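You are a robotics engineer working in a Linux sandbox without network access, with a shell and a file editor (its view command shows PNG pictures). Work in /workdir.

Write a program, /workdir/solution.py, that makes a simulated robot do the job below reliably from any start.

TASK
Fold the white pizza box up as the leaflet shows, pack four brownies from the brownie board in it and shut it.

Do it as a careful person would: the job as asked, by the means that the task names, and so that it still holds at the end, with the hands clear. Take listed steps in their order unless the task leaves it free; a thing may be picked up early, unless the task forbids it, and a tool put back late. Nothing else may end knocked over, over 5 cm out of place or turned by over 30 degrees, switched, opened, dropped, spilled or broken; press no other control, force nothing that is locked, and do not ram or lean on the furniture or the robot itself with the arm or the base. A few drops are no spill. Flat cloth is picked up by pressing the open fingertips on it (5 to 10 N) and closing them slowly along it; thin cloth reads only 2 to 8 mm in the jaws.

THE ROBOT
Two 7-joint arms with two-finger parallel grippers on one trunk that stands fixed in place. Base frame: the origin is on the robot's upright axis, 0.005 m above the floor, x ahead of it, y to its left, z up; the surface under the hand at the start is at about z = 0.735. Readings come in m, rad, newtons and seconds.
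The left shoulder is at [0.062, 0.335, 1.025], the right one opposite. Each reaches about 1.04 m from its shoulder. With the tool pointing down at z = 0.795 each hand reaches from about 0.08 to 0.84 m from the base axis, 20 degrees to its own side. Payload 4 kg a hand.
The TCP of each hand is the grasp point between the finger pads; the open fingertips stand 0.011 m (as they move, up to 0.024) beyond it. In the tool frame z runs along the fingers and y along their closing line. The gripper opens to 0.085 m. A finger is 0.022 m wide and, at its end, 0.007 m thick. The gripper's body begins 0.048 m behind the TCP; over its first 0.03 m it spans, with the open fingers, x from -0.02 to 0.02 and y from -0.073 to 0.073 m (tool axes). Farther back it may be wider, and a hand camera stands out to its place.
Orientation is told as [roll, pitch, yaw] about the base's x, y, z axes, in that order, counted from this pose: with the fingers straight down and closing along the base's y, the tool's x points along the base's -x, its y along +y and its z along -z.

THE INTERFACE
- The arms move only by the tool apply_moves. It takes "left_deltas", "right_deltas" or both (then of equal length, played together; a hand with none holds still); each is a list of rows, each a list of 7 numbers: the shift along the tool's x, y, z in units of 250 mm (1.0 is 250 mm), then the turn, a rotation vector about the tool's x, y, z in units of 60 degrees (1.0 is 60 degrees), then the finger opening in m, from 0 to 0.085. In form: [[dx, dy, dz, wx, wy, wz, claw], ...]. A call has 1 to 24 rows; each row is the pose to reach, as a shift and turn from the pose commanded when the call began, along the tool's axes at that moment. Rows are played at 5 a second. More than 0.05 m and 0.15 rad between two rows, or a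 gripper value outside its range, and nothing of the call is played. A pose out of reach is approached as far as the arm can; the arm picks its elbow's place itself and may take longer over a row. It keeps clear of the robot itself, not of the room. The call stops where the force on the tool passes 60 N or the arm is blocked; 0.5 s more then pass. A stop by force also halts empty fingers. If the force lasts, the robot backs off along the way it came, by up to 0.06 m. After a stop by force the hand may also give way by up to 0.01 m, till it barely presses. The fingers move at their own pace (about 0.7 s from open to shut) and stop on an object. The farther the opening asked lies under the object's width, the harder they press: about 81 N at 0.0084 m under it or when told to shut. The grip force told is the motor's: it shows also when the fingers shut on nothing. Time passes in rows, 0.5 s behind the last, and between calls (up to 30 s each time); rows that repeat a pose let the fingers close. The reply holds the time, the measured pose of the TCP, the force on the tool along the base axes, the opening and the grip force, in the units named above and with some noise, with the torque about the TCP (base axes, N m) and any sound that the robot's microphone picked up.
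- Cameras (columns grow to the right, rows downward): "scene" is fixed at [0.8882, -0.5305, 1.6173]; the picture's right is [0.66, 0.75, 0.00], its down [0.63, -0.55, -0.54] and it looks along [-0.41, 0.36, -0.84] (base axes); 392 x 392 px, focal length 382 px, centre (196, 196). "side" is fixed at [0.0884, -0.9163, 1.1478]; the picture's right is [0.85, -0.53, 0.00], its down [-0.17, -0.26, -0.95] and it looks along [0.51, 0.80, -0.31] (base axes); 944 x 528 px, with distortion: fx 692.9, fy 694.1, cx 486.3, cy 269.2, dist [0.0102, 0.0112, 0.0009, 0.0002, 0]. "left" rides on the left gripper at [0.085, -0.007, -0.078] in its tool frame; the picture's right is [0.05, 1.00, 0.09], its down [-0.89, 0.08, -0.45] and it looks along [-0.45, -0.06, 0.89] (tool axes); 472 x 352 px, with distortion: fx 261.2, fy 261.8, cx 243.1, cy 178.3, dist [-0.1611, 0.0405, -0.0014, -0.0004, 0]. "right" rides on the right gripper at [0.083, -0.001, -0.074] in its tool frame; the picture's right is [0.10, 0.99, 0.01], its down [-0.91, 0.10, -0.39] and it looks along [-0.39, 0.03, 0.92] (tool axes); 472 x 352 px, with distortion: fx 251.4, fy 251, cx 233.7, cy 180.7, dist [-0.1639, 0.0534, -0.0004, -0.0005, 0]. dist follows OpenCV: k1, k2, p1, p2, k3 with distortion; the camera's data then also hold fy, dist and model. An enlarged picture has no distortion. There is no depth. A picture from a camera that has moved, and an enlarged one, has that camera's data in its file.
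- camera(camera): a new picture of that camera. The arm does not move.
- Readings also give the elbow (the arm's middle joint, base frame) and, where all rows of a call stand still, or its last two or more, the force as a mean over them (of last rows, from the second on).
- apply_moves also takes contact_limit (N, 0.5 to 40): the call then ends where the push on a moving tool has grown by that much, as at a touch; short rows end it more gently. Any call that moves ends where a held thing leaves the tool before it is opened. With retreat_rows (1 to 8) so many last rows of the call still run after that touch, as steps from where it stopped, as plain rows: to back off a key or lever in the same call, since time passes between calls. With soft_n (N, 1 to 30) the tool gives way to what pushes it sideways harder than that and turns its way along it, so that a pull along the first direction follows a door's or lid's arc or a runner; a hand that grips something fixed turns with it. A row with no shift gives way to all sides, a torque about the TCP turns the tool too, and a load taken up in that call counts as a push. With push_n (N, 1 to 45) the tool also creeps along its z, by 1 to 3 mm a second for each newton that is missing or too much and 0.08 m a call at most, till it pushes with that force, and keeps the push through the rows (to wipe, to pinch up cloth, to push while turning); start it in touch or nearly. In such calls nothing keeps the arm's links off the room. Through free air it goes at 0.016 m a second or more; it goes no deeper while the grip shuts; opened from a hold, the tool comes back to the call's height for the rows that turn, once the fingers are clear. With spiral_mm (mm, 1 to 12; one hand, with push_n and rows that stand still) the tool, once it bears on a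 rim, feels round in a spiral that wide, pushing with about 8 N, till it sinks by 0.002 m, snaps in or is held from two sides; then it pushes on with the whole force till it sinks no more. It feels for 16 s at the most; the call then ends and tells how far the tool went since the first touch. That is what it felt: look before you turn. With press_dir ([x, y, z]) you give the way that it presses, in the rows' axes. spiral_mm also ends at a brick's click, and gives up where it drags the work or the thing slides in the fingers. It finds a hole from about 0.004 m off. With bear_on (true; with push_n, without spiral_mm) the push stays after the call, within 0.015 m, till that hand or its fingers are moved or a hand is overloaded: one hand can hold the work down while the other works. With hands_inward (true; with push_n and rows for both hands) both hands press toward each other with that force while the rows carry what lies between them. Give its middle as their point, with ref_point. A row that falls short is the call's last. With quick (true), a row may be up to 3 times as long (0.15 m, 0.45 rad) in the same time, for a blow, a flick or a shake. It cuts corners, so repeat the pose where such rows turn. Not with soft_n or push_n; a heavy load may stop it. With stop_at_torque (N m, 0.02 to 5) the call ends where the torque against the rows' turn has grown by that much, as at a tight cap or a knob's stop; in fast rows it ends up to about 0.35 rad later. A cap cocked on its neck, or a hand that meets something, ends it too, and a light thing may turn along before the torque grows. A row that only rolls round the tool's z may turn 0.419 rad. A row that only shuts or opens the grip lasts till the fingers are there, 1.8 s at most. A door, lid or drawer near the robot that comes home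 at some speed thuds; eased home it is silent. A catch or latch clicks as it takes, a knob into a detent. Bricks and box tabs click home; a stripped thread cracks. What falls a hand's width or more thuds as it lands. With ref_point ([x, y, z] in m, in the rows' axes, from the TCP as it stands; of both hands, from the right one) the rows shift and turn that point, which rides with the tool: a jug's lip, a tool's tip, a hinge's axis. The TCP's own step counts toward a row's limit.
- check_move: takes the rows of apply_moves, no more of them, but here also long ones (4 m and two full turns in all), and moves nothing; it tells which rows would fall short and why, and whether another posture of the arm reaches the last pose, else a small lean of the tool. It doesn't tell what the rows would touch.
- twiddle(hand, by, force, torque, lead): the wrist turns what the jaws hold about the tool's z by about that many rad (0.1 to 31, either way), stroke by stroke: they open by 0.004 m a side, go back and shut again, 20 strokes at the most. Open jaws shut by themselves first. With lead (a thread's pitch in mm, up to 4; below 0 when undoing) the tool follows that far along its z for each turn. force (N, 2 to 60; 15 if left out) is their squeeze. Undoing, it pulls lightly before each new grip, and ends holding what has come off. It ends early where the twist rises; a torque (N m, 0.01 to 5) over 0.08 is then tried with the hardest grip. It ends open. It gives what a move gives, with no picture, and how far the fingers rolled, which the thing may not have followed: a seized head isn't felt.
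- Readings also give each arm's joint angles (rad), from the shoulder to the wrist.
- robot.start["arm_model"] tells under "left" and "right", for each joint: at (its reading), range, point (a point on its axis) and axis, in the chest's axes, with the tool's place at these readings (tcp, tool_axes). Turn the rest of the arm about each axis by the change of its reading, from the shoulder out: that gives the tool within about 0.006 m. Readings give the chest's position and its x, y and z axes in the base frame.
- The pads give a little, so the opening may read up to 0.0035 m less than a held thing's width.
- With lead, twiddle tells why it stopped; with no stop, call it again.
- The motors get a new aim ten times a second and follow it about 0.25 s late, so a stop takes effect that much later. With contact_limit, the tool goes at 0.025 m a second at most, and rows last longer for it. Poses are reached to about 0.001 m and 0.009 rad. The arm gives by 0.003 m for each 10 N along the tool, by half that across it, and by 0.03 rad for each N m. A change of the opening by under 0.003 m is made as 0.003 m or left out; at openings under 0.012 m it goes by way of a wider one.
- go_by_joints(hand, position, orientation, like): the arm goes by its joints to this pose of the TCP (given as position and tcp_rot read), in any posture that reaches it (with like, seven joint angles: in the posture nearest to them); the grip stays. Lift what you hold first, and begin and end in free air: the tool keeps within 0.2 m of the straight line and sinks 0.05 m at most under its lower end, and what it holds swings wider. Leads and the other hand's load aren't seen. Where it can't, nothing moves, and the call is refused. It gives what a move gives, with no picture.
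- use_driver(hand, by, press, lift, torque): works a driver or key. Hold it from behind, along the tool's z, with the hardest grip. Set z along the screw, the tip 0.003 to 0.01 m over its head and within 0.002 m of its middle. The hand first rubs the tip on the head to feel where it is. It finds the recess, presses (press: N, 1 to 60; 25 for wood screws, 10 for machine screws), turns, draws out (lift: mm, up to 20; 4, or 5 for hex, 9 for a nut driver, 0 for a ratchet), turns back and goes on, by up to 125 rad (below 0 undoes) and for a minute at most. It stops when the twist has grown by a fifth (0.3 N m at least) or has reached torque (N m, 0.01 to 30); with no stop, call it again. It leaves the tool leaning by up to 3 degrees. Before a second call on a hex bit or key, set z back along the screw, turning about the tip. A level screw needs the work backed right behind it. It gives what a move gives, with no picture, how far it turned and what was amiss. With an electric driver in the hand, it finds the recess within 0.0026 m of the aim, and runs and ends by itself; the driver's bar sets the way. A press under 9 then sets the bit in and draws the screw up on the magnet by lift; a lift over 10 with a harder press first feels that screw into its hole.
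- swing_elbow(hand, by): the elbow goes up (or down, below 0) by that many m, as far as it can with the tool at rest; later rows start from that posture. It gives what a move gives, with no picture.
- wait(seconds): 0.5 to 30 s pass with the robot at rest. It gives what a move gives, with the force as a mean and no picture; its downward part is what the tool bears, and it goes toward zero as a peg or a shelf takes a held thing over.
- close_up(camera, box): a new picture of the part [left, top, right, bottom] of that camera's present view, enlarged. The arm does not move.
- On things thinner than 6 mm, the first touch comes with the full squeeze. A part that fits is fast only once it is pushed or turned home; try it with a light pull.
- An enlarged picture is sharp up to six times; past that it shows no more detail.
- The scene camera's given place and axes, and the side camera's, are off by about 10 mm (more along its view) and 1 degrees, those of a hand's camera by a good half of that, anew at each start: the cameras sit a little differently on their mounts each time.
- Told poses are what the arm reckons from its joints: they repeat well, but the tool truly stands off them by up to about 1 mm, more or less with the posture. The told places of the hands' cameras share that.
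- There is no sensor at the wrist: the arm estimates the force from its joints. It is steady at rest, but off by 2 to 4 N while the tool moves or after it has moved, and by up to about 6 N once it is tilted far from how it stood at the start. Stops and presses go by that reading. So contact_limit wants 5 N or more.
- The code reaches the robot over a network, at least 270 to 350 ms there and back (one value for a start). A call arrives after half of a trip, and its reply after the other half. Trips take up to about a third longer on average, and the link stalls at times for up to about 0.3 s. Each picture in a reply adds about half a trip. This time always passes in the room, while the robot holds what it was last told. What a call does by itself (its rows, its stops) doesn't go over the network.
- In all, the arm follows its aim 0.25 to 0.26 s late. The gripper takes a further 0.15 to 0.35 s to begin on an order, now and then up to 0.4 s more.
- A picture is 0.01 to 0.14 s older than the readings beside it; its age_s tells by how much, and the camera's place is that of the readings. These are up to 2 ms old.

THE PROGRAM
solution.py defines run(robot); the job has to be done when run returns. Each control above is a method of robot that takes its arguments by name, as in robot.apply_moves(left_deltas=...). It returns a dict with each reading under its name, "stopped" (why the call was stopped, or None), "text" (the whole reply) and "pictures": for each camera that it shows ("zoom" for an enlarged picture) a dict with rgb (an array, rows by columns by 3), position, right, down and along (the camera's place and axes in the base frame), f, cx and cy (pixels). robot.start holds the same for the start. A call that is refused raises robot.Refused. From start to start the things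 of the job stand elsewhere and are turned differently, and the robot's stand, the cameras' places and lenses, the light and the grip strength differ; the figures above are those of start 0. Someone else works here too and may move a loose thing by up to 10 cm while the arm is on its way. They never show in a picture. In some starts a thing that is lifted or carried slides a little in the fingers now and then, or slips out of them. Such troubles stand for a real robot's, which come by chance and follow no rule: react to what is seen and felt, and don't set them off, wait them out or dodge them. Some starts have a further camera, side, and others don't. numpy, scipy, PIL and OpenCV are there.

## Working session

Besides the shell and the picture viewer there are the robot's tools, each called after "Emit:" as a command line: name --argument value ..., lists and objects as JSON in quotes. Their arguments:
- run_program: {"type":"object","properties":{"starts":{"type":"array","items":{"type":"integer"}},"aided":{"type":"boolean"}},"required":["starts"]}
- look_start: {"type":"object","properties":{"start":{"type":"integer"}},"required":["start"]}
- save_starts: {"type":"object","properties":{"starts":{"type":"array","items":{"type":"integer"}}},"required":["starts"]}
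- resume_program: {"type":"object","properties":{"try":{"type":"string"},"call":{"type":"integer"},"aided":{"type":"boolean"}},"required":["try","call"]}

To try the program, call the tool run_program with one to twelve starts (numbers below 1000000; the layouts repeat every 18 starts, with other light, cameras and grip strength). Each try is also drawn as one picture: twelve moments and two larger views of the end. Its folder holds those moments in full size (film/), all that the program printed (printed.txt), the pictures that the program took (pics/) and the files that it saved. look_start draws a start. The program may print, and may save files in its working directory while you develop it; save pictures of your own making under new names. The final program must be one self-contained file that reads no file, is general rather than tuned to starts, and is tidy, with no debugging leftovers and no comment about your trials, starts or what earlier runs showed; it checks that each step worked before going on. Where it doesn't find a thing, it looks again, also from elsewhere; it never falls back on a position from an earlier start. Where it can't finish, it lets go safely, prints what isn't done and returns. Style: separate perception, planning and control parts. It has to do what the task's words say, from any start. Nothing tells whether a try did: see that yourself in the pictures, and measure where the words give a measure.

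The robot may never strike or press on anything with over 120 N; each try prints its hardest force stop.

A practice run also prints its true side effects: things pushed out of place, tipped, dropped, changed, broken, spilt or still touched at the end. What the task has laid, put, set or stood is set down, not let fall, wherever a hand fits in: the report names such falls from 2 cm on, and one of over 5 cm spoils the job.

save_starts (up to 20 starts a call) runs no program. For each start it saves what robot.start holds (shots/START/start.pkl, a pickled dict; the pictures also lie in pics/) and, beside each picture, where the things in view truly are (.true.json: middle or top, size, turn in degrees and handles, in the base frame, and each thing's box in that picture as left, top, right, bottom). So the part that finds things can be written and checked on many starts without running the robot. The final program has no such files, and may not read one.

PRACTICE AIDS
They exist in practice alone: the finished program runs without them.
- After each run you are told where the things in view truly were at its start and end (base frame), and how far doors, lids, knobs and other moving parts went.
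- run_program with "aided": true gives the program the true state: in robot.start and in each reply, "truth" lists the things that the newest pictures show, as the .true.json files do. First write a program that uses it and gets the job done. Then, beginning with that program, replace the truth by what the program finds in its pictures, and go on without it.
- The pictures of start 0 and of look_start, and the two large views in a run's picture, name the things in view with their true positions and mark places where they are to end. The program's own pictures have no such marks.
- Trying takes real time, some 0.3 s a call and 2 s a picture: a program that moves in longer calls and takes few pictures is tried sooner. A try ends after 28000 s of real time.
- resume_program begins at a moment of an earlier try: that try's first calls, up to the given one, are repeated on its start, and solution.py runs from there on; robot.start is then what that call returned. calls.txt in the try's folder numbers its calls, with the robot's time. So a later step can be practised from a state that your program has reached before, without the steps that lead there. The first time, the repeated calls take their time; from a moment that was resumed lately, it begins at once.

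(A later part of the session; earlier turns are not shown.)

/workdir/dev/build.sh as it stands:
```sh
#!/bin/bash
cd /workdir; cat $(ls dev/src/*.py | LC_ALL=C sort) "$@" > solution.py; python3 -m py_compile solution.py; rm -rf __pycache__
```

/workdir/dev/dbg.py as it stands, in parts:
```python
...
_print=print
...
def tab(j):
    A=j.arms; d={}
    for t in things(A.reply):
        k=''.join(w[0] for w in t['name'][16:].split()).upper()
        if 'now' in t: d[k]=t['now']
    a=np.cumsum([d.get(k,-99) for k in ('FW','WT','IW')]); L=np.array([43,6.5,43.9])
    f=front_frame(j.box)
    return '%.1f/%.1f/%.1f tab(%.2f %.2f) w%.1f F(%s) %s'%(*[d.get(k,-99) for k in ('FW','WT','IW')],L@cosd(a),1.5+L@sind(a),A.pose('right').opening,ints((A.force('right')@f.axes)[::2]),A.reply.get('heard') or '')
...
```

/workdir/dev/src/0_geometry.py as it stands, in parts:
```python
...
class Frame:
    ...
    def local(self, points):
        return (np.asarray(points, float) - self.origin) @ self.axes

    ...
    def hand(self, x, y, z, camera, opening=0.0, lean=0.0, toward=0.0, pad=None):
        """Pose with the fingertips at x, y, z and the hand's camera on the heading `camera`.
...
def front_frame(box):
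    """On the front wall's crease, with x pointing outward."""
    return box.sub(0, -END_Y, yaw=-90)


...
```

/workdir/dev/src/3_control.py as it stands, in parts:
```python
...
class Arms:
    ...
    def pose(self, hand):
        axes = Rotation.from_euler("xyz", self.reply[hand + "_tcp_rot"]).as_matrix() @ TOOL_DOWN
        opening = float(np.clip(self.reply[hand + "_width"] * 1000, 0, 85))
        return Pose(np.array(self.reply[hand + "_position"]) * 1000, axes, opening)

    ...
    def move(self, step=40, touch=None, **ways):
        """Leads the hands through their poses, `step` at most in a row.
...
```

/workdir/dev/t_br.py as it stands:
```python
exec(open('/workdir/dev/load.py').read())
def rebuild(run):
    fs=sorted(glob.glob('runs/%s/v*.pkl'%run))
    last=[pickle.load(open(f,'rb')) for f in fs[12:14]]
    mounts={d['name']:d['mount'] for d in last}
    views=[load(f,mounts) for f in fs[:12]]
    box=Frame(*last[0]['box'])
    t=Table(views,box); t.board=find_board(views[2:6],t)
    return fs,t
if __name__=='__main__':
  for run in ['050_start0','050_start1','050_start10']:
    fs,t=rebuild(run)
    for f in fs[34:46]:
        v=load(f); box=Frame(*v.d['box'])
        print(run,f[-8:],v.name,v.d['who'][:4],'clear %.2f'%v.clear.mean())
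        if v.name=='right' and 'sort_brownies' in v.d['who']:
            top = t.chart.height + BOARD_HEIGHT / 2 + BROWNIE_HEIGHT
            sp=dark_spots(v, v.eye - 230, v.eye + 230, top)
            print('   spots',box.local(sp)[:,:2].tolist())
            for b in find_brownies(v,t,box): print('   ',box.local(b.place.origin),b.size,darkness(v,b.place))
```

```bash
cd /workdir; grep -n "see_front" runs/131_start81/log.txt | head -3; awk '/see_front/{f=1} f' runs/131_start81/log.txt | head -42 | cut -c1-190
```

```text
31:c142 t335 v37 see_front [16.5, 25.5] e(1.5 -0.3 -0.7 -0.3) 
34:c144 t337 v38 see_front [16.5, 25.5] e(1.5 -0.3 -0.7 -0.3) 
51:c192 t421 v45 see_front [52.5, 91.5] e(0.8 -0.4 -0.7 0.2) FW=51
c142 t335 v37 see_front [16.5, 25.5] e(1.5 -0.3 -0.7 -0.3) 
c142 t335 v37 slide_to_station 520,181,750,-95 e(1.5 -0.3 -0.7 -0.3) 
c142 t335 v37 front_stands 0.03 e(1.5 -0.3 -0.7 -0.3) 
c144 t337 v38 see_front [16.5, 25.5] e(1.5 -0.3 -0.7 -0.3) 
c151 t349 v40 begin 0,-1,35 gl1.00 e(1.5 -0.3 -0.7 -0.3) 
  ! c166 stopped in row 3 (right hand): the held thing left the tool; the commanded pose is now the measured one 
c170 t385 v40 play r w9.2 g37 z8 90.0/69.9/110.2 tab(-6.03 2.83) w9.2 F(-2,2)  e(0.5 -0.3 -0.7 -0.3) FW=90 IW=110 LFE=89 LS=88 RFE=89 RS=88 WT=69
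c173 t395 v40 play r w26.4 g0 z75 51.7/41.2/64.5 tab(-14.21 58.61) w26.4 F(1,0)  e(0.5 -0.3 -0.7 -0.3) FW=51 IW=64 LFE=80 LS=81 RFE=81 RS=83 WT=41
c174 t397 v40 play r w0.0 g77 z54 52.2/42.2/68.5 tab(-16.10 54.87) w0.0 F(1,5)  e(0.5 -0.3 -0.7 -0.3) IW=68
c175 t398 v40 play r w0.0 g76 z50 54.3/42.1/72.8 tab(-18.75 51.11) w0.0 F(-1,11)  e(0.5 -0.3 -0.7 -0.3) FW=54 IW=72 LFE=84 LS=83
c176 t399 v40 play r w0.0 g86 z49 55.0/42.1/75.1 tab(-19.63 49.13) w0.0 F(-1,12)  e(0.5 -0.3 -0.7 -0.3) RFE=84 RS=85
c177 t400 v40 play r w0.0 g87 z46 56.1/41.7/78.5 tab(-20.71 46.46) w0.0 F(-3,16)  e(0.5 -0.3 -0.7 -0.3) IW=78 LS=87
c178 t401 v40 play r w0.0 g86 z45 57.2/41.0/80.2 tab(-21.52 45.30) w0.0 F(-2,19)  e(0.5 -0.3 -0.7 -0.3) FW=57 LFE=87 RFE=86 RS=88
c179 t402 v40 play r w0.0 g86 z44 58.8/41.0/80.9 tab(-22.73 44.15) w0.0 F(-3,23)  e(0.5 -0.3 -0.7 -0.3) 
c180 t403 v40 play r w0.0 g86 z43 61.7/41.0/81.9 tab(-24.80 42.18) w0.0 F(-4,26)  e(0.5 -0.3 -0.7 -0.3) FW=61 IW=81 LFE=92 RFE=92
c185 t412 v42 locate 1.00 e(0.8 -0.4 -0.7 0.2) IW=64 LFE=80 LS=81 RFE=81 RS=83
PRINT c185 Trying again: the tabs haven't clicked in.
c190 t418 v44 locate 1.00 e(0.8 -0.4 -0.7 0.2) 
c190 t418 v44 slide_to_station 520,182,750,-95 e(0.8 -0.4 -0.7 0.2) 
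c190 t418 v44 front_stands 0.0 e(0.8 -0.4 -0.7 0.2) 
c192 t421 v45 see_front [52.5, 91.5] e(0.8 -0.4 -0.7 0.2) FW=51
c198 t432 v47 begin 3,-3,32 gl1.00 e(0.8 -0.4 -0.7 0.2) 
c216 t464 v47 play r w6.7 g0 z9 3.9/59.5/111.8 tab(2.06 13.91) w6.7 F(-1,2)  e(0.8 -0.4 -0.7 0.2) FW=3 IW=111 LFE=84 LS=76 RFE=85 RS=79 WT=59
PRINT c216 Trying again: the card isn't between the fingers as it should be.
c223 t478 v49 locate 1.00 e(0.8 0.2 -0.7 0.2) LFE=76 RFE=75
c223 t478 v49 slide_to_station 520,182,750,-95 e(0.8 0.2 -0.7 0.2) 
c223 t478 v49 front_stands 0.08 e(0.8 0.2 -0.7 0.2) 
c225 t482 v50 see_front [13.5, 94.5] e(0.8 0.2 -0.7 0.2) FW=14 IW=66 WT=41
c231 t493 v52 begin 1,-3,34 gl1.00 e(0.8 0.2 -0.7 0.2) 
c249 t525 v52 play r w5.3 g0 z9 9.7/63.7/116.7 tab(1.02 7.28) w5.3 F(1,2)  e(0.8 0.2 -0.7 0.2) FW=9 IW=116 WT=63
PRINT c249 Trying again: the card isn't between the fingers as it should be.
c256 t537 v54 locate 1.00 e(0.9 0.0 -0.7 0.2) LS=71 RFE=78 RS=70
c256 t537 v54 slide_to_station 520,182,750,-95 e(0.9 0.0 -0.7 0.2) 
c256 t537 v54 front_stands 0.05 e(0.9 0.0 -0.7 0.2) 
c258 t540 v55 see_front [27.0, 87.0] e(0.9 0.0 -0.7 0.2) IW=113
c265 t552 v57 begin 0,-2,36 gl1.00 e(0.9 0.0 -0.7 0.2) LFE=79
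c283 t584 v57 play r w5.6 g0 z8 10.6/63.0/117.5 tab(1.02 7.19) w5.6 F(0,3)  e(0.9 0.0 -0.7 0.2) IW=117 LFE=76 RFE=75
PRINT c283 Trying again: the card isn't between the fingers as it should be.
c290 t597 v59 locate 1.00 e(0.5 0.1 -0.7 0.1) LS=68 RS=68
c290 t597 v59 slide_to_station 520,182,750,-95 e(0.5 0.1 -0.7 0.1) 
c290 t597 v59 front_stands 0.02 e(0.5 0.1 -0.7 0.1) 
c292 t601 v60 see_front [25.5, 88.5] e(0.5 0.1 -0.7 0.1) IW=112 WT=61
```

```bash
cd /workdir; for s in 72 73 74 75 76 77 78 79 80 82 83; do echo -n "$s: "; awk '/close_in/{f=1} f' runs/131_start$s/log.txt | grep -E "take|lift |grip_force|!" | awk '{ if ($1=="!") printf "! "; else if ($4=="take") printf "| %s ", $5; else if ($4=="lift") printf "sl%s %s ", $5,$6; else printf "%s ", substr($5,1,4)}'; echo; done; sed -n 60,150p dev/src/2b_folds.py
```

```text
72: | sq3.4 sl0.5 g2.1(0,-1,22 2.6( | sq3.6 sl0.0 g2.4(0,-2,22 2.5( | sq3.2 sl0.0 g2.4(0,-3,22 2.3( | sq3.4 sl0.0 g1.6(0,-2,23 2.3( ! 
73: | sq2.7 sl0.0 g1.0(-1,-2,22 1.1( | sq2.7 sl0.0 g1.3(-1,-2,23 0.9( | sq2.9 sl0.0 g1.0(-1,-3,22 0.8( 0.9( | sq3.1 sl0.0 g1.1(-2,-2,22 0.9( ! 
74: ! | sq3.5 sl0.0 g1.5(1,0,25 1.1( | sq2.3 sl1.0 g0.9(0,-1,23 1.0( | sq2.6 sl0.5 g0.8(0,0,24 0.7( 0.8( | sq3.3 sl0.0 g0.0(0,0,25 0.9( ! 
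75: | sq3.6 sl0.0 g1.2(0,-1,23 1.1( | sq3.4 sl0.0 g1.7(0,-2,23 1.4( | sq3.4 sl0.0 g1.4(0,-2,23 1.2( | sq3.6 sl0.0 g1.0(0,-1,23 1.3( ! 
76: | sq4.3 sl0.0 g0.8(-1,0,23 1.2( ! | sq2.9 sl0.5 g0.6(-1,-1,25 0.8( 0.8( ! | sq3.8 sl0.0 g0.8(0,-1,24 0.6( 0.8( | sq4.3 sl0.0 g1.4(0,-1,23 1.9( 
77: | sq3.6 sl0.0 g1.2(0,2,23 1.1( | sq3.3 sl0.0 g1.5(1,1,24 1.3( | sq3.3 sl0.0 g0.9(0,0,23 0.9( | sq3.3 sl0.0 g1.8(1,0,23 0.9( ! ! 
78: | sq3.3 sl0.0 g1.3(0,-1,23 2.6( | sq4.2 sl0.0 g2.8(0,-2,23 2.2( | sq3.4 sl0.0 g2.2(2,-2,23 2.3( | sq3.4 sl0.0 g1.5(0,-1,23 1.9( 
79: | sq2.4 sl0.0 g2.4(0,-3,23 2.7( | sq2.6 sl0.0 g2.6(0,-1,23 3.1( | sq2.6 sl0.0 g2.4(0,-2,22 3.1( | sq2.4 sl0.0 g2.1(1,-2,22 2.5( ! 
80: | sq3.4 sl0.0 g1.1(0,-1,22 1.2( | sq2.3 sl11.0 g16.6(0,-1,13 | sq4.8 sl0.0 g1.7(0,0,23 1.0( | sq5.5 sl0.0 g2.0(1,0,22 3.3( | sq5.5 sl0.0 g2.3(0,-1,22 2.5( ! 
82: | sq2.6 sl0.0 g1.1(1,0,25 1.6( | sq3.7 sl0.0 g1.9(0,1,25 2.2( | sq3.7 sl0.0 g1.6(1,1,24 1.5( | sq5.3 sl0.0 g3.1(0,1,25 2.6( ! 
83: | sq2.8 sl0.0 g5.6(-1,1,25 5.6( | sq2.6 sl0.0 g4.7(0,0,25 4.3( | sq2.6 sl0.0 g4.6(0,0,24 4.0( | sq2.6 sl0.0 g4.1(-1,0,24 4.3( ! 

def front_lift_strokes(box):
    """A pad lifts the front's free edge and breaks its creases, that of the inner wall the more."""
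    flap, length = front_frame(box), WALL + INNER_WALL

    def pad(x, z, lean=7):
        return flap.hand(x, 0, z + 0.7, -90, 50, lean, 0, pad=0)

    def on_edge(wall, bend, bite, lean):
        x, z = behind_edge(wall, bend, 3.5)
        return pad(x - bite, z, lean)

    way = [(3, 4, 10, 7), (6, 11, 10, 7), (9, 22, 9, 7), (13, 36, 7, 2), (19, 52, 5, -4), (28, 70, 3, -10),
           (34, 82, 3, -12)]
    return [Stroke([pad(length + 8, 90), pad(length + 8, 8)]),
            Stroke([pad(length + 8, -3), pad(length - 10, -3), pad(length - 10, -3)], 5),
            Stroke([pad(length - 11, 15), pad(length - 10, 5), pad(length + 3, 4), pad(length + 3, -1),
                    pad(length - 10, -1)], 4),
            Stroke([on_edge(*stage) for stage in way], 8),
            Stroke([pad(35, 75, -5), pad(80, 75, 0), pad(80, 110, 0)], 20)]


def front_roll_strokes(box, start=(12, 36)):
    """Stands the front up from these angles; then one pad backs it and the other rolls its inner wall over the ears."""
    def inner_pad(x, z, opening=0, lean=0):
        return front_frame(box).hand(x, 0, z, -90, opening, lean, 0, pad=180)

    def shut_behind(wall, bend, gap=-2, overlap=7.5):
        x, z = behind_edge(wall, bend, overlap)
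        return inner_pad(x + 7 + gap, z)

    def astride(inner, outer):
        span = np.subtract(outer, inner)
        return inner_pad(*inner, np.linalg.norm(span), -heading(span))

    ready = shut_behind(*start, 16, 12)
    way = [(start[0] + share * (79 - start[0]), bend) for share, bend in ((0.25, 58), (0.45, 74), (0.7, 83), (1, 89))]
    strokes = [Stroke([ready.shifted(55 * UP)] * 4 + [ready], 20),
               Stroke([shut_behind(*start, -4, 12)] + [shut_behind(*angles) for angles in way], 7),
               Stroke([inner_pad(-25, 53, opening) for opening in [*range(4, 49, 4), 48]]),
               Stroke([astride((-25, 52), (21, 38))], 7),
               Stroke([astride((-25, 52), (11, 38))] * 3 + [astride((-34, 51), (2, 37))], 4),
               Stroke([astride((-34, 42), (3, 35))], 4)]
    # An open fingertip curls if it is dragged, so it keeps to one spot of the card till that is steep.
    for angle, radius in ((15, 27.5), (30, 28), (45, 29), (56, 30), (63, 33), (63, 37)):
        x, z = -6.5 - radius * cosd(angle) - 1.5 * sind(angle), 42 - radius * sind(angle)
        strokes.append(Stroke([astride((x, z), (4, min(z, 33)))] * 2, 5))
    # Leaning outward lifts the tabs over the floor.
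    return strokes + [Stroke([inner_pad(2 - opening, 8, opening, lean)] * 3, 5)
                      for opening, lean in ((25, 0), (22, 1), (18, 3), (14, 5), (10, 7), (6, 0))]


def front_pinch_strokes(box):
    """Takes the standing front between the fingers again."""
    def astride(z, opening):
        return front_frame(box).hand(-3, 0, z, -90, opening)

    return [Stroke([astride(80, 50), astride(8, 50)], 15), Stroke([astride(8, 6)] * 3)]


def front_rock_strokes(box, height):
    """Pulls a little and rocks the squeezing fingers, which walks tabs on that stick on the floor."""
    return [Stroke([front_frame(box).hand(-3, 0, height + 4, -90, 4, lean, 0)] * 2, 5) for lean in (0, 6, 12, 0)]


def front_slot_strokes(box, height):
    """Leaning in, the squeezing pads shear the tabs into their slots; the inner one draws them on as it lets go."""
    flap = front_frame(box)

    def inner_pad(x, z, opening=18, lean=12):
        return flap.hand(x, 0, z, -90, opening, lean, 180, pad=180)

    return [Stroke([flap.hand(lean / 5 - 3, 0, height - lean / 4, -90, 4, lean, 180) for lean in (4, 8, 12, 12)]),
            Stroke([inner_pad(-1, height - 3)] * 3 + [inner_pad(-1, height - 9)] * 3 + [inner_pad(-11, height - 6)], 2),
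            Stroke([inner_pad(-16, 12, 26, 0)] * 3 + [inner_pad(-16, 76, 26, 0)])]


def front_click_strokes(box):
    """Shut fingers press ever harder on the top of the front."""
    def tips(z):
        return front_frame(box).hand(-7, 0, z, -90)

    return [Stroke([tips(70)] * 4 + [tips(52)]), *(Stroke([tips(z)], 4) for z in range(44, 20, -4))]


def lid_lift_strokes(box, lid=Lid(0, 0, 0, {})):
    """A pad lifts the lid by its edge from how it lies till it stands, and the fingers take hold of it."""
    flap, length = box.sub(0, END_Y, yaw=90), LID + FLAP
    bite = length - 7 - np.clip(0.8 * (lid.flap - 10), 0, 38)

    def pad(x, z, lean=7):
```

```bash
cd /workdir; for r in runs/131_start* runs/117_start*; do echo -n "${r#runs/}: "; grep -E "tab\(" $r/log.txt | head -3 | awk '{printf "%s %s %s %s %s %s | ", $6,$7,$8,$9,$10,$11}'; grep -E "tab\(" $r/log.txt | head -1 | grep -o "e(.*)"; done; sed -n 152,174p runs/131_start81/calls.txt | cut -c1-110
```

```text
131_start72: w9.2 g31 z6 89.9/71.3/108.9 tab(-6.00 2.69) | w25.6 g0 z72 89.4/80.9/98.0 tab(-7.26 1.71) | e(0.2 1.3 0.6 -0.6)
131_start73: w9.2 g8 z10 89.9/72.0/108.2 tab(-6.03 2.62) | w25.9 g0 z76 89.3/83.4/95.5 tab(-7.30 1.44) | e(0.2 0.1 0.4 -0.7)
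131_start74: w14.0 g25 z10 89.1/72.1/100.6 tab(-11.74 3.14) | w9.1 g17 z10 89.8/73.2/107.0 tab(-6.07 2.50) | w26.5 g0 z75 89.3/85.7/93.3 tab(-7.25 1.18) | e(0.2 0.9 0.5 0.1)
131_start75: w9.2 g30 z10 89.9/70.8/109.3 tab(-6.06 2.75) | w26.0 g0 z75 89.4/81.8/97.1 tab(-7.28 1.61) | e(-0.7 0.2 0.3 -0.4)
131_start76: w9.2 g38 z8 89.9/70.8/109.4 tab(-5.98 2.75) | w26.5 g0 z75 89.4/80.2/98.7 tab(-7.25 1.79) | e(0.3 0.2 0.1 0.1)
131_start77: w15.2 g53 z11 88.8/74.8/95.6 tab(-13.56 3.20) | w9.3 g32 z11 90.1/68.2/111.8 tab(-6.04 3.00) | w26.0 g0 z74 89.4/78.8/100.1 tab(-7.21 1.95) | e(0.6 0.4 0.9 -0.1)
131_start78: w9.2 g45 z6 89.9/72.2/108.1 tab(-5.96 2.60) | w26.0 g0 z75 89.4/80.3/98.6 tab(-7.25 1.78) | e(0.0 -1.1 0.6 -0.6)
131_start79: w21.5 g28 z10 88.5/91.4/68.8 tab(-21.32 3.60) | w13.7 g22 z12 89.3/71.5/101.1 tab(-11.80 3.17) | w9.2 g16 z14 90.0/70.0/110.1 tab(-6.03 2.82) | e(0.6 -1.4 0.4 -0.5)
131_start80: w9.1 g17 z8 89.9/71.3/108.8 tab(-6.08 2.69) | w26.2 g0 z75 89.4/80.0/98.9 tab(-7.24 1.81) | e(0.9 -1.0 0.5 0.3)
131_start81: w9.2 g37 z8 90.0/69.9/110.2 tab(-6.03 2.83) | w26.4 g0 z75 51.7/41.2/64.5 tab(-14.21 58.61) | w0.0 g77 z54 52.2/42.2/68.5 tab(-16.10 54.87) | e(0.5 -0.3 -0.7 -0.3)
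131_start82: w9.1 g21 z9 89.9/70.9/109.2 tab(-6.06 2.74) | w26.0 g0 z73 89.4/81.4/97.5 tab(-7.27 1.66) | e(0.8 -1.4 0.6 -0.5)
131_start83: w18.4 g32 z9 88.4/81.5/84.2 tab(-17.23 3.40) | w9.2 g31 z10 89.9/70.7/109.5 tab(-5.98 2.76) | w26.0 g0 z73 89.5/78.2/100.6 tab(-7.28 2.00) | e(0.2 0.3 0.6 -0.3)
117_start54: w9.2 g21 z8 89.9/71.0/109.2 tab(-5.99 2.73) | w25.6 g0 z76 89.3/84.4/94.6 tab(-7.24 1.33) | e(1.3 0.0 0.4 -0.5)
117_start55: w9.2 g32 z11 90.0/71.7/108.6 tab(-5.94 2.64) | w25.5 g0 z75 89.4/80.4/98.5 tab(-7.25 1.77) | e(0.1 -0.6 0.3 -0.2)
117_start56: w9.2 g17 z9 89.9/71.0/109.1 tab(-6.07 2.73) | w26.4 g0 z75 89.3/84.9/94.1 tab(-7.24 1.27) | e(-0.4 -0.3 0.3 0.4)
117_start57: 117_start61: w9.1 g29 z8 89.9/70.7/109.5 tab(-5.98 2.76) | w26.0 g0 z76 89.4/80.6/98.4 tab(-7.18 1.74) | e(0.4 -1.4 0.5 -0.4)
117_start64: 117_start66: w18.3 g21 z11 88.4/83.9/80.5 tab(-18.22 3.42) | w10.5 g22 z13 89.8/69.7/108.5 tab(-7.47 2.90) | w9.4 g16 z13 90.0/70.1/110.0 tab(-6.04 2.81) | e(-0.2 2.5 0.1 -0.2)
117_start69: w9.2 g13 z6 89.9/70.7/109.4 tab(-6.06 2.76) | w25.6 g0 z74 89.3/85.2/93.9 tab(-7.17 1.24) | e(1.5 0.3 0.3 -0.2)
152 351.8 s apply_moves
153 357.2 s apply_moves
154 360.7 s apply_moves
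155 362.1 s apply_moves
156 364.2 s apply_moves
157 365.4 s apply_moves
158 367.2 s apply_moves
159 368.6 s apply_moves
160 370.1 s apply_moves
161 371.4 s apply_moves
162 373.1 s apply_moves
163 374.4 s apply_moves
164 376.2 s apply_moves
165 377.7 s apply_moves
166 379.8 s apply_moves
167 380.8 s apply_moves
168 382.3 s apply_moves
169 383.7 s apply_moves
170 385.7 s apply_moves
171 387.9 s apply_moves
172 392.4 s apply_moves
173 395.2 s apply_moves
174 397.0 s apply_moves
```

```bash
cd /workdir; python3 dev/resume.py 131_81:38:170 '
h=j.box.local(A.pose("right").tips)[2]; _print(h,tab(j))
for s in front_slot_strokes(j.box,h):
    P=divided(A.commanded["right"],s.poses,s.step)
    for k in range(0,len(P),2): A.move(right=P[k:k+2]); _print(np.round(front_frame(j.box).local(A.pose("right").tips)[::2],1),tab(j))
'
```

```text
[('131_81:38:170', 385.7)]
```

Emit:
resume_program --try "131_start81" --call 170 --aided true

```text
start 81: the program ran to its end; ended at 406 s after 14 calls; force stops 0; side effects: treat box is still touched; picture: runs/132_start81/film.png
truly, at the start (base frame, m): white pizza box middle [0.597, 0.124, 0.751], turned -3.0 degrees; brownie middle [0.549, -0.224, 0.775], turned 73.0 degrees; white pizza box inside top [0.597, 0.126, 0.753], turned -3.0 degrees; brownie middle [0.648, -0.216, 0.775], turned -81.0 degrees; brownie middle [0.511, -0.166, 0.775], turned -146.0 degrees; brownie middle [0.588, -0.127, 0.775], turned 32.0 degrees; white pizza box left side middle [0.489, 0.131, 0.751], turned to 0.0 degrees (shut 90.0, open 0.0); white pizza box left back ear middle [0.495, 0.228, 0.751], turned to 0.0 degrees (shut 90.0, open 0.0); white pizza box left front ear middle [0.484, 0.03, 0.751], turned to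 -0.0 degrees (shut 90.0, open 0.0); brownie board middle [0.575, -0.18, 0.756], turned 104.0 degrees; white pizza box back wall middle [0.603, 0.222, 0.751], turned to -0.0 degrees (shut 90.0, open 0.0); white pizza box left lid wing middle [0.511, 0.324, 0.751], turned to 0.0 degrees (shut 90.0, open 0.0); white pizza box front wall middle [0.592, 0.026, 0.751], turned to -0.0 degrees (shut 90.0, open 0.0); white pizza box wall top middle [0.59, 0.001, 0.751], turned to -0.0 degrees (shut 90.0, open 0.0); white pizza box inner wall middle [0.589, -0.023, 0.751], turned to 0.0 degrees (shut 90.0, open 0.0); white pizza box lid middle [0.609, 0.315, 0.751], turned to 0.0 degrees (shut 90.0, open 0.0)
truly, at the end (base frame, m): white pizza box middle [0.52, 0.181, 0.751], turned -95.0 degrees; brownie middle [0.549, -0.224, 0.775], turned 73.0 degrees; white pizza box inside top [0.522, 0.181, 0.753], turned -95.0 degrees; brownie middle [0.648, -0.216, 0.775], turned -81.0 degrees; brownie middle [0.511, -0.166, 0.775], turned -146.0 degrees; brownie middle [0.588, -0.127, 0.775], turned 32.0 degrees; white pizza box inner wall middle [0.437, 0.189, 0.8], turned to 65.4 degrees (shut 90.0, open 0.0); white pizza box back wall middle [0.618, 0.172, 0.751], turned to 0.3 degrees (shut 90.0, open 0.0); white pizza box left back ear middle [0.598, 0.24, 0.776], turned to 92.5 degrees (shut 90.0, open 0.0); white pizza box wall top middle [0.418, 0.19, 0.789], turned to 41.3 degrees (shut 90.0, open 0.0); white pizza box right back ear middle [0.586, 0.11, 0.775], turned to 92.6 degrees (shut 90.0, open 0.0); white pizza box front wall middle [0.431, 0.189, 0.768], turned to 51.7 degrees (shut 90.0, open 0.0); white pizza box left side middle [0.528, 0.271, 0.773], turned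 to 81.0 degrees (shut 90.0, open 0.0); white pizza box right front ear middle [0.438, 0.126, 0.776], turned to 81.7 degrees (shut 90.0, open 0.0); white pizza box left front ear middle [0.448, 0.251, 0.777], turned to 80.2 degrees (shut 90.0, open 0.0); white pizza box right side middle [0.512, 0.092, 0.773], turned to 83.0 degrees (shut 90.0, open 0.0)
truly, parts that move: white pizza box left side turns from 90 (shut) to 0 (open) degrees: 0 at the start, 0 to 137.4 on the way, 81 at the end; white pizza box left back ear turns from 90 (shut) to 0 (open) degrees: 0 at the start, -6.2 to 172 on the way, 92.5 at the end; white pizza box left front ear turns from 90 (shut) to 0 (open) degrees: -0 at the start, -6.2 to 144.1 on the way, 80.2 at the end; white pizza box back wall turns from 90 (shut) to 0 (open) degrees: -0 at the start, -0 to 2.6 on the way, 0.3 at the end; white pizza box left lid wing turns from 90 (shut) to 0 (open) degrees: 0 at the start, 0 to 0 on the way, 0 at the end; white pizza box front wall turns from 90 (shut) to 0 (open) degrees: -0 at the start, -0 to 91.9 on the way, 51.7 at the end; white pizza box wall top turns from 90 (shut) to 0 (open) degrees: -0 at the start, -0 to 72.8 on the way, 41.3 at the end; white pizza box inner wall turns from 90 (shut) to 0 (open) degrees: 0 at the start, 0 to 110.5 on the way, 65.4 at the end
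7.792582556041339 90.0/69.9/110.2 tab(-6.03 2.83) w9.2 F(-2,2) 
[-2.6 12.3] 90.7/70.7/109.5 tab(-6.00 2.68) w10.0 F(4,10) 
[-2.5 14.5] 90.7/72.2/108.1 tab(-5.97 2.51) w11.5 F(5,15) 
[2.1 6.4] 90.0/69.6/110.4 tab(-6.09 2.87) w18.4 F(-2,0) 
[2.4 6.4] 90.0/69.6/110.4 tab(-6.09 2.87) w18.4 F(-7,-2) 
[2.5 6.4] 90.0/69.6/110.5 tab(-6.02 2.87) w18.7 F(-8,-2) 
[2.4 6.1] 90.0/69.6/110.5 tab(-6.02 2.87) w18.7 F(-8,1) 
[2.2 5.8] 90.0/69.6/110.4 tab(-6.09 2.87) w18.4 F(-6,6) 
[2.3 5.6] 90.0/69.7/110.3 tab(-6.10 2.86) w18.4 F(-6,6) 
[2.1 5.4] 90.0/69.7/110.3 tab(-6.10 2.86) w18.4 F(-4,4) 
[1.9 5.1] 90.0/69.7/110.3 tab(-6.10 2.86) w18.4 F(-1,4) 
[0.5 5.2] 89.9/68.6/109.1 tab(-7.81 3.02) w18.4 F(1,5) 
[-3.2 12.4] 88.6/62.0/102.2 tab(-17.59 5.74) w26.4 F(-3,-1) 
[-3.1 12.7] 88.5/61.9/102.2 tab(-17.65 5.80) w26.4 F(-3,-1) 
[-2.3 75.1] 51.7/41.3/65.4 tab(-14.51 57.90) w26.4 F(0,0)
```

```bash
cd /workdir; cat > /tmp/ex9 <<'EOF'
fl=front_frame(j.box)
def ip(x,z,o=18,l=8): return fl.hand(x,0,z,-90,o,l,180,pad=180)
def go(P,step=3): A.move(step,right=P); _print(np.round(fl.local(A.pose("right").tips)[::2],1),tab(j))
EOF
python3 dev/resume.py 131_81:38:170 "$(cat /tmp/ex9)
go([ip(-7,8,18,0)]*3); go([ip(-6,22)]*2)
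for x in (0,):
    for z in (22,18,14,10,6,2): go([ip(x,z)]*2)
go([ip(-6,22)]*2)
for x in (6,):
    for z in (22,18,14,10,6,2): go([ip(x,z)]*2)
for x in (0,-4,-8,-12): go([ip(x,4)]*2)
"
```

```text
[('131_81:38:170', 385.7)]
```

Emit:
resume_program --try "131_start81" --call 170 --aided true

```text
start 81: the program ran to its end; ended at 416 s after 19 calls; force stops 0; side effects: treat box is still touched; treat box front is still touched; treat box inner is still touched; picture: runs/133_start81/film.png
truly, at the start (base frame, m): white pizza box middle [0.597, 0.124, 0.751], turned -3.0 degrees; brownie middle [0.549, -0.224, 0.775], turned 73.0 degrees; white pizza box inside top [0.597, 0.126, 0.753], turned -3.0 degrees; brownie middle [0.648, -0.216, 0.775], turned -81.0 degrees; brownie middle [0.511, -0.166, 0.775], turned -146.0 degrees; brownie middle [0.588, -0.127, 0.775], turned 32.0 degrees; white pizza box left side middle [0.489, 0.131, 0.751], turned to 0.0 degrees (shut 90.0, open 0.0); white pizza box left back ear middle [0.495, 0.228, 0.751], turned to 0.0 degrees (shut 90.0, open 0.0); white pizza box left front ear middle [0.484, 0.03, 0.751], turned to -0.0 degrees (shut 90.0, open 0.0); brownie board middle [0.575, -0.18, 0.756], turned 104.0 degrees; white pizza box back wall middle [0.603, 0.222, 0.751], turned to -0.0 degrees (shut 90.0, open 0.0); white pizza box left lid wing middle [0.511, 0.324, 0.751], turned to 0.0 degrees (shut 90.0, open 0.0); white pizza box front wall middle [0.592, 0.026, 0.751], turned to -0.0 degrees (shut 90.0, open 0.0); white pizza box wall top middle [0.59, 0.001, 0.751], turned to -0.0 degrees (shut 90.0, open 0.0); white pizza box inner wall middle [0.589, -0.023, 0.751], turned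 to 0.0 degrees (shut 90.0, open 0.0); white pizza box lid middle [0.609, 0.315, 0.751], turned to 0.0 degrees (shut 90.0, open 0.0)
truly, at the end (base frame, m): white pizza box middle [0.519, 0.18, 0.751], turned -95.0 degrees; brownie middle [0.549, -0.224, 0.775], turned 73.0 degrees; white pizza box inside top [0.52, 0.18, 0.753], turned -95.0 degrees; brownie middle [0.648, -0.216, 0.775], turned -81.0 degrees; brownie middle [0.511, -0.166, 0.775], turned -146.0 degrees; brownie middle [0.588, -0.127, 0.775], turned 32.0 degrees; white pizza box inner wall middle [0.452, 0.186, 0.776], turned to 107.8 degrees (shut 90.0, open 0.0); white pizza box front wall middle [0.443, 0.186, 0.773], turned to 90.6 degrees (shut 90.0, open 0.0); white pizza box wall top middle [0.446, 0.186, 0.796], turned to 64.8 degrees (shut 90.0, open 0.0); white pizza box back wall middle [0.617, 0.172, 0.751], turned to 0.0 degrees (shut 90.0, open 0.0); white pizza box left back ear middle [0.596, 0.237, 0.773], turned to 92.5 degrees (shut 90.0, open 0.0); white pizza box left front ear middle [0.451, 0.246, 0.774], turned to 90.7 degrees (shut 90.0, open 0.0); white pizza box right back ear middle [0.585, 0.111, 0.773], turned to 92.6 degrees (shut 90.0, open 0.0); white pizza box left side middle [0.526, 0.267, 0.773], turned to 87.9 degrees (shut 90.0, open 0.0); white pizza box right side middle [0.511, 0.093, 0.773], turned to 88.0 degrees (shut 90.0, open 0.0); white pizza box lid middle [0.709, 0.164, 0.751], turned to -0.0 degrees (shut 90.0, open 0.0)
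truly, parts that move: white pizza box left side turns from 90 (shut) to 0 (open) degrees: 0 at the start, 0 to 88.1 on the way, 87.9 at the end; white pizza box left back ear turns from 90 (shut) to 0 (open) degrees: 0 at the start, 0 to 92.5 on the way, 92.5 at the end; white pizza box left front ear turns from 90 (shut) to 0 (open) degrees: -0 at the start, -0 to 90.7 on the way, 90.7 at the end; white pizza box back wall turns from 90 (shut) to 0 (open) degrees: -0 at the start, -0 to -0 on the way, 0 at the end; white pizza box left lid wing turns from 90 (shut) to 0 (open) degrees: 0 at the start, 0 to 0 on the way, 0 at the end; white pizza box front wall turns from 90 (shut) to 0 (open) degrees: -0 at the start, -0 to 90.6 on the way, 90.6 at the end; white pizza box wall top turns from 90 (shut) to 0 (open) degrees: -0 at the start, -0 to 69.9 on the way, 64.8 at the end; white pizza box inner wall turns from 90 (shut) to 0 (open) degrees: 0 at the start, 0 to 115.7 on the way, 107.8 at the end
[1.8 8.3] 90.0/68.8/110.9 tab(-6.29 2.95) w18.0 F(-4,0) 
[ 1.6 22.6] 90.0/65.4/112.4 tab(-7.60 3.34) w18.4 F(-4,-3) 
[ 2.9 22.7] 90.2/65.4/114.3 tab(-6.15 3.28) w18.7 F(-11,-4) 
[ 2.9 22.6] 90.2/65.4/114.3 tab(-6.15 3.28) w18.4 F(-9,2) 
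[ 2.5 20.7] 90.2/65.7/114.1 tab(-6.08 3.25) w18.4 F(-6,6) 
[ 2.8 17.2] 90.2/66.2/113.6 tab(-6.11 3.20) w18.4 F(-7,6) 
[ 2.9 13.9] 90.1/66.6/113.2 tab(-6.12 3.17) w18.4 F(-8,6) 
[2.7 9.4] 90.1/67.1/112.8 tab(-6.07 3.12) w18.4 F(-7,8) 
[ 1.5 22.5] 89.9/63.9/112.3 tab(-8.74 3.57) w18.4 F(-4,-2) 
[ 3.6 22.3] 90.3/64.0/115.7 tab(-6.08 3.42) w18.7 F(-16,-6) 
[ 3.7 22.3] 90.3/64.0/115.7 tab(-6.08 3.42) w18.7 F(-14,0) 
[ 3.7 22.3] 90.3/64.4/115.3 tab(-6.10 3.38) w18.7 F(-13,6) 
[ 3.5 20. ] 90.2/65.4/114.4 tab(-6.07 3.28) w18.7 F(-12,10) 
[ 3.6 16.1] 90.2/66.4/113.4 tab(-6.12 3.18) w18.7 F(-11,10) 
[ 3.7 12.3] 90.1/67.3/112.6 tab(-6.08 3.10) w18.7 F(-12,10) 
[ 3.5 11.1] 90.1/67.8/112.1 tab(-6.10 3.05) w18.4 F(-7,8) 
[3.1 7.9] 90.1/67.5/112.4 tab(-6.08 3.08) w18.0 F(-3,4) 
[1.4 5.5] 89.9/66.8/110.6 tab(-7.96 3.22) w18.0 F(-2,3) 
[-1.9  5.6] 90.6/64.9/107.8 tab(-11.49 3.59) w18.4 F(3,4)
```

```bash
cd /workdir; grep -n "def hand" -A22 dev/src/0_geometry.py; grep -n "def spheres" -B8 -A16 dev/src/0_geometry.py; cat >> /tmp/ex9 <<'EOF'
def sl(z,o,l,y=-20): return fl.hand(-3,y,z,-90,o,l,90)
EOF
python3 dev/resume.py 131_81:38:170 "$(cat /tmp/ex9)
_print(reach_margin('right',[sl(30,8,55)]))
go([sl(9,12,0,0)]*2); go([sl(18,12,28,-10),sl(32,12,55)],40); go([sl(32,8,55)]*2)
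for z in (28,24,20,16,12,8,4,0): go([sl(z,8,55)]*2); _print(A.reply['right_grip_force'],ints(A.force('left')))
go([sl(0,22,55)]*2); go([sl(30,22,55)],10); go([sl(75,22,55)],20)
"
```

```text
104:    def hand(self, x, y, z, camera, opening=0.0, lean=0.0, toward=0.0, pad=None):
105-        """Pose with the fingertips at x, y, z and the hand's camera on the heading `camera`.
106-
107-        The wrist leans by `lean` to the heading `toward`. With `pad`, the point is the
108-        pad's edge of the finger on that heading instead of the middle between the fingers.
109-        """
110-        axes = self.axes @ turn("z", toward) @ turn("y", lean) @ turn("z", camera - toward + 180) @ TOOL_DOWN
111-        offset = np.array([0.0, 0.0, tip_reach(opening)])
112-        if pad is not None:
113-            offset[1] = np.sign(axes[:, 1] @ self.axes @ (cosd(pad), sind(pad), 0)) * opening / 2
114-        return Pose(self.at((x, y, z)) - axes @ offset, axes, opening)
115-
116-
117-def apart(one, other, radius=150):
118-    """How far two places of one thing differ, with their turn counted at this radius."""
119-    shift = np.linalg.norm((one.origin - other.origin)[:2])
120-    return shift + radius * np.radians(abs(wrap(one.yaw - other.yaw)))
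121-
122-
123-class Failure(Exception):
124-    """A step could not be done."""
125-
126-
65-        return self.tcp + self.axes[:, 2] * tip_reach(self.opening)
66-
67-    def shifted(self, by):
68-        return self._replace(tcp=self.tcp + by)
69-
70-    def opened(self, opening):
71-        return self._replace(opening=opening)
72-
73:    def spheres(self, body=True):
74-        """Middles and radii of spheres that cover the fingers, and the rest of the hand."""
75-        half, tip = self.opening / 2, tip_reach(self.opening)
76-        finger = [(half + 5, tip - 8, 14), (half + 8, tip - 28, 16), (half + 20, tip - 52, 24), (48, -66, 27)]
77-        local = [(0, side * y, z, r) for y, z, r in finger for side in (-1, 1)]
78-        if body:
79-            local += [(0, 0, -z, 52) for z in range(95, 330, 45)] + [(85, 0, -78, 32), (55, 0, -140, 48)]
80-        local = np.array(local, float)
81-        return self.tcp + local[:, :3] @ self.axes.T, local[:, 3]
82-
83-
84-class Frame:
85-    """An origin and axes in the base frame."""
86-
87-    def __init__(self, origin=(0, 0, 0), yaw=0.0, axes=None):
88-        self.origin = np.array(origin, float)
89-        self.axes = turn("z", yaw) if axes is None else axes
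[('131_81:38:170', 385.7)]
```

Emit:
resume_program --try "131_start81" --call 170 --aided true

```text
start 81: the program ran to its end; ended at 410 s after 14 calls; force stops 0; side effects: treat box is still touched; picture: runs/134_start81/film.png
truly, at the start (base frame, m): white pizza box middle [0.597, 0.124, 0.751], turned -3.0 degrees; brownie middle [0.549, -0.224, 0.775], turned 73.0 degrees; white pizza box inside top [0.597, 0.126, 0.753], turned -3.0 degrees; brownie middle [0.648, -0.216, 0.775], turned -81.0 degrees; brownie middle [0.511, -0.166, 0.775], turned -146.0 degrees; brownie middle [0.588, -0.127, 0.775], turned 32.0 degrees; white pizza box left side middle [0.489, 0.131, 0.751], turned to 0.0 degrees (shut 90.0, open 0.0); white pizza box left back ear middle [0.495, 0.228, 0.751], turned to 0.0 degrees (shut 90.0, open 0.0); white pizza box left front ear middle [0.484, 0.03, 0.751], turned to -0.0 degrees (shut 90.0, open 0.0); brownie board middle [0.575, -0.18, 0.756], turned 104.0 degrees; white pizza box back wall middle [0.603, 0.222, 0.751], turned to -0.0 degrees (shut 90.0, open 0.0); white pizza box left lid wing middle [0.511, 0.324, 0.751], turned to 0.0 degrees (shut 90.0, open 0.0); white pizza box front wall middle [0.592, 0.026, 0.751], turned to -0.0 degrees (shut 90.0, open 0.0); white pizza box wall top middle [0.59, 0.001, 0.751], turned to -0.0 degrees (shut 90.0, open 0.0); white pizza box inner wall middle [0.589, -0.023, 0.751], turned to 0.0 degrees (shut 90.0, open 0.0); white pizza box lid middle [0.609, 0.315, 0.751], turned to 0.0 degrees (shut 90.0, open 0.0)
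truly, at the end (base frame, m): white pizza box middle [0.52, 0.181, 0.751], turned -95.0 degrees; brownie middle [0.549, -0.224, 0.775], turned 73.0 degrees; white pizza box inside top [0.522, 0.181, 0.753], turned -95.0 degrees; brownie middle [0.648, -0.216, 0.775], turned -81.0 degrees; brownie middle [0.511, -0.166, 0.775], turned -146.0 degrees; brownie middle [0.588, -0.127, 0.775], turned 32.0 degrees; white pizza box inner wall middle [0.438, 0.188, 0.798], turned to 70.2 degrees (shut 90.0, open 0.0); white pizza box back wall middle [0.618, 0.172, 0.751], turned to 0.0 degrees (shut 90.0, open 0.0); white pizza box wall top middle [0.417, 0.189, 0.789], turned to 41.7 degrees (shut 90.0, open 0.0); white pizza box left back ear middle [0.597, 0.24, 0.776], turned to 92.5 degrees (shut 90.0, open 0.0); white pizza box front wall middle [0.43, 0.188, 0.768], turned to 52.0 degrees (shut 90.0, open 0.0); white pizza box right back ear middle [0.586, 0.11, 0.775], turned to 92.6 degrees (shut 90.0, open 0.0); white pizza box left side middle [0.528, 0.27, 0.773], turned to 81.9 degrees (shut 90.0, open 0.0); white pizza box right side middle [0.512, 0.092, 0.773], turned to 83.0 degrees (shut 90.0, open 0.0); white pizza box lid middle [0.711, 0.164, 0.751], turned to -0.0 degrees (shut 90.0, open 0.0); white pizza box left lid wing middle [0.722, 0.262, 0.751], turned to 0.0 degrees (shut 90.0, open 0.0)
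truly, parts that move: white pizza box left side turns from 90 (shut) to 0 (open) degrees: 0 at the start, 0 to 88.3 on the way, 81.9 at the end; white pizza box left back ear turns from 90 (shut) to 0 (open) degrees: 0 at the start, 0 to 92.5 on the way, 92.5 at the end; white pizza box left front ear turns from 90 (shut) to 0 (open) degrees: -0 at the start, -0 to 89.9 on the way, 80.9 at the end; white pizza box back wall turns from 90 (shut) to 0 (open) degrees: -0 at the start, -0 to -0 on the way, 0 at the end; white pizza box left lid wing turns from 90 (shut) to 0 (open) degrees: 0 at the start, 0 to 0 on the way, 0 at the end; white pizza box front wall turns from 90 (shut) to 0 (open) degrees: -0 at the start, -0 to 90.5 on the way, 52 at the end; white pizza box wall top turns from 90 (shut) to 0 (open) degrees: -0 at the start, -0 to 73.2 on the way, 41.7 at the end; white pizza box inner wall turns from 90 (shut) to 0 (open) degrees: 0 at the start, 0 to 118.4 on the way, 70.2 at the end
28.986505378806157
[-3.2  9.5] 89.7/67.9/108.2 tab(-9.00 3.19) w12.0 F(-3,0) 
[-3.9 33.2] 89.5/61.4/110.0 tab(-12.25 4.31) w12.4 F(-3,-4) 
[-2.8 33.5] 90.5/61.8/117.8 tab(-6.05 3.62) w9.2 F(-1,1) 
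[-2.8 33.5] 90.5/61.7/117.8 tab(-6.13 3.63) w9.2 F(0,5) 
63.9 -1,2,39
[-2.8 33.5] 90.5/61.6/117.9 tab(-6.12 3.64) w9.2 F(1,12) 
63.9 -1,2,38
[-2.8 33.5] 90.5/61.5/118.0 tab(-6.11 3.65) w9.2 F(2,18) 
63.6 -1,2,38
[-2.7 33.5] 90.5/61.4/118.1 tab(-6.11 3.66) w9.2 F(3,25) 
64.1 -1,2,38
[-2.8 33.5] 90.5/61.3/118.2 tab(-6.10 3.67) w9.2 F(4,31) 
64.0 -1,3,38
[-2.8 33.5] 90.5/61.2/118.3 tab(-6.10 3.68) w9.2 F(5,38) 
63.3 -1,3,38
[-2.8 33.5] 90.5/61.1/118.4 tab(-6.09 3.69) w9.2 F(6,43) 
64.5 0,3,38
[-3.1 33.3] 90.5/61.1/118.4 tab(-6.09 3.69) w9.2 F(6,49) 
63.7 0,3,37
[-5.4 14.2] 89.7/73.2/94.3 tab(-15.71 3.60) w21.6 F(0,21) 
[-3.4 31.4] 88.3/62.0/99.9 tab(-19.24 6.40) w21.6 F(-2,0) 
[-2.1 75.6] 52.0/41.7/70.2 tab(-16.12 54.05) w21.6 F(0,0)
```

```bash
cd /workdir; cat >> /tmp/ex9 <<'EOF'
def sp(x,z,l,y=-20,o=14): return fl.hand(x,y,z,-90,o,l,90,pad=180)
EOF
python3 dev/resume.py 131_81:38:170 "$(cat /tmp/ex9)
_print([reach_margin('right',[sl(30,8,l)]) for l in (0,30,55,62,70)])
go([sp(-3,9,0,0)]*3); go([sp(-3,17,31,-10),sp(-3,25,62)],40)
for z in (22,18,14,10,6,2,-2): go([sp(-1,z,62)]*2)
go([sp(-1,24,62)]*2,10); go([sp(-14,24,62,o=22)]*3); go([sp(-14,75,0,o=22)],20)
"
```

```text
[('131_81:38:170', 385.7)]
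```

Emit:
resume_program --try "131_start81" --call 170 --aided true

```text
start 81: the program ran to its end; ended at 408 s after 12 calls; force stops 0; side effects: treat box is still touched; picture: runs/135_start81/film.png
truly, at the start (base frame, m): white pizza box middle [0.597, 0.124, 0.751], turned -3.0 degrees; brownie middle [0.549, -0.224, 0.775], turned 73.0 degrees; white pizza box inside top [0.597, 0.126, 0.753], turned -3.0 degrees; brownie middle [0.648, -0.216, 0.775], turned -81.0 degrees; brownie middle [0.511, -0.166, 0.775], turned -146.0 degrees; brownie middle [0.588, -0.127, 0.775], turned 32.0 degrees; white pizza box left side middle [0.489, 0.131, 0.751], turned to 0.0 degrees (shut 90.0, open 0.0); white pizza box left back ear middle [0.495, 0.228, 0.751], turned to 0.0 degrees (shut 90.0, open 0.0); white pizza box left front ear middle [0.484, 0.03, 0.751], turned to -0.0 degrees (shut 90.0, open 0.0); brownie board middle [0.575, -0.18, 0.756], turned 104.0 degrees; white pizza box back wall middle [0.603, 0.222, 0.751], turned to -0.0 degrees (shut 90.0, open 0.0); white pizza box left lid wing middle [0.511, 0.324, 0.751], turned to 0.0 degrees (shut 90.0, open 0.0); white pizza box front wall middle [0.592, 0.026, 0.751], turned to -0.0 degrees (shut 90.0, open 0.0); white pizza box wall top middle [0.59, 0.001, 0.751], turned to -0.0 degrees (shut 90.0, open 0.0); white pizza box inner wall middle [0.589, -0.023, 0.751], turned to 0.0 degrees (shut 90.0, open 0.0); white pizza box lid middle [0.609, 0.315, 0.751], turned to 0.0 degrees (shut 90.0, open 0.0)
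truly, at the end (base frame, m): white pizza box middle [0.52, 0.181, 0.751], turned -95.0 degrees; brownie middle [0.549, -0.224, 0.775], turned 73.0 degrees; white pizza box inside top [0.521, 0.18, 0.753], turned -95.0 degrees; brownie middle [0.648, -0.216, 0.775], turned -81.0 degrees; brownie middle [0.511, -0.166, 0.775], turned -146.0 degrees; brownie middle [0.588, -0.127, 0.775], turned 32.0 degrees; white pizza box back wall middle [0.617, 0.172, 0.751], turned to 0.0 degrees (shut 90.0, open 0.0); white pizza box left back ear middle [0.597, 0.237, 0.773], turned to 92.5 degrees (shut 90.0, open 0.0); white pizza box wall top middle [0.446, 0.187, 0.795], turned to 85.5 degrees (shut 90.0, open 0.0); white pizza box right back ear middle [0.586, 0.112, 0.773], turned to 92.6 degrees (shut 90.0, open 0.0); white pizza box inner wall middle [0.45, 0.186, 0.774], turned to 93.5 degrees (shut 90.0, open 0.0); white pizza box front wall middle [0.443, 0.187, 0.773], turned to 89.3 degrees (shut 90.0, open 0.0); white pizza box left front ear middle [0.451, 0.246, 0.773], turned to 89.5 degrees (shut 90.0, open 0.0); white pizza box left side middle [0.527, 0.267, 0.773], turned to 89.0 degrees (shut 90.0, open 0.0); white pizza box right side middle [0.512, 0.094, 0.773], turned to 89.0 degrees (shut 90.0, open 0.0); white pizza box lid middle [0.71, 0.164, 0.751], turned to -0.0 degrees (shut 90.0, open 0.0)
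truly, parts that move: white pizza box left side turns from 90 (shut) to 0 (open) degrees: 0 at the start, 0 to 89 on the way, 89 at the end; white pizza box left back ear turns from 90 (shut) to 0 (open) degrees: 0 at the start, 0 to 92.5 on the way, 92.5 at the end; white pizza box left front ear turns from 90 (shut) to 0 (open) degrees: -0 at the start, -0 to 89.7 on the way, 89.5 at the end; white pizza box back wall turns from 90 (shut) to 0 (open) degrees: -0 at the start, -0 to -0 on the way, 0 at the end; white pizza box left lid wing turns from 90 (shut) to 0 (open) degrees: 0 at the start, 0 to 0 on the way, 0 at the end; white pizza box front wall turns from 90 (shut) to 0 (open) degrees: -0 at the start, -0 to 90.2 on the way, 89.3 at the end; white pizza box wall top turns from 90 (shut) to 0 (open) degrees: -0 at the start, -0 to 87.1 on the way, 85.5 at the end; white pizza box inner wall turns from 90 (shut) to 0 (open) degrees: 0 at the start, 0 to 114.7 on the way, 93.5 at the end
[np.float64(59.64390069710794), np.float64(184.7722550561404), np.float64(28.986505378806157), np.float64(12.370640230388574), np.float64(-0.3113646897942317)]
[0.2 8.4] 90.0/68.8/111.1 tab(-6.14 2.95) w14.4 F(-8,-3) 
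[ 0.  24.2] 90.2/65.0/114.7 tab(-6.13 3.33) w14.4 F(-5,-1) 
[ 0.1 24.3] 90.2/64.9/114.5 tab(-6.35 3.34) w14.4 F(-6,3) 
[ 0.1 24.1] 90.1/65.8/113.6 tab(-6.39 3.26) w14.4 F(-6,9) 
[-0.4 22.8] 90.0/69.2/110.3 tab(-6.46 2.91) w14.4 F(-6,15) 
[-0.5 22. ] 89.9/74.8/104.7 tab(-6.65 2.32) w13.9 F(-5,19) 
[-0.6 21.1] 90.0/80.2/99.2 tab(-6.86 1.71) w13.9 F(-5,24) click, click
[-0.9 20.1] 90.0/83.7/95.8 tab(-6.84 1.31) w13.9 F(-3,30) 
[-1.1 19.5] 90.0/86.7/92.8 tab(-6.87 0.98) w13.9 F(-2,35) 
[ 0.2 22.1] 89.4/87.1/93.5 tab(-6.04 0.99) w14.4 F(-7,-4) 
[-1.7 24.6] 89.3/85.5/93.5 tab(-7.25 1.21) w22.3 F(1,1) 
[-3.4 75.4] 89.3/85.5/93.5 tab(-7.25 1.21) w22.3 F(1,2)
```

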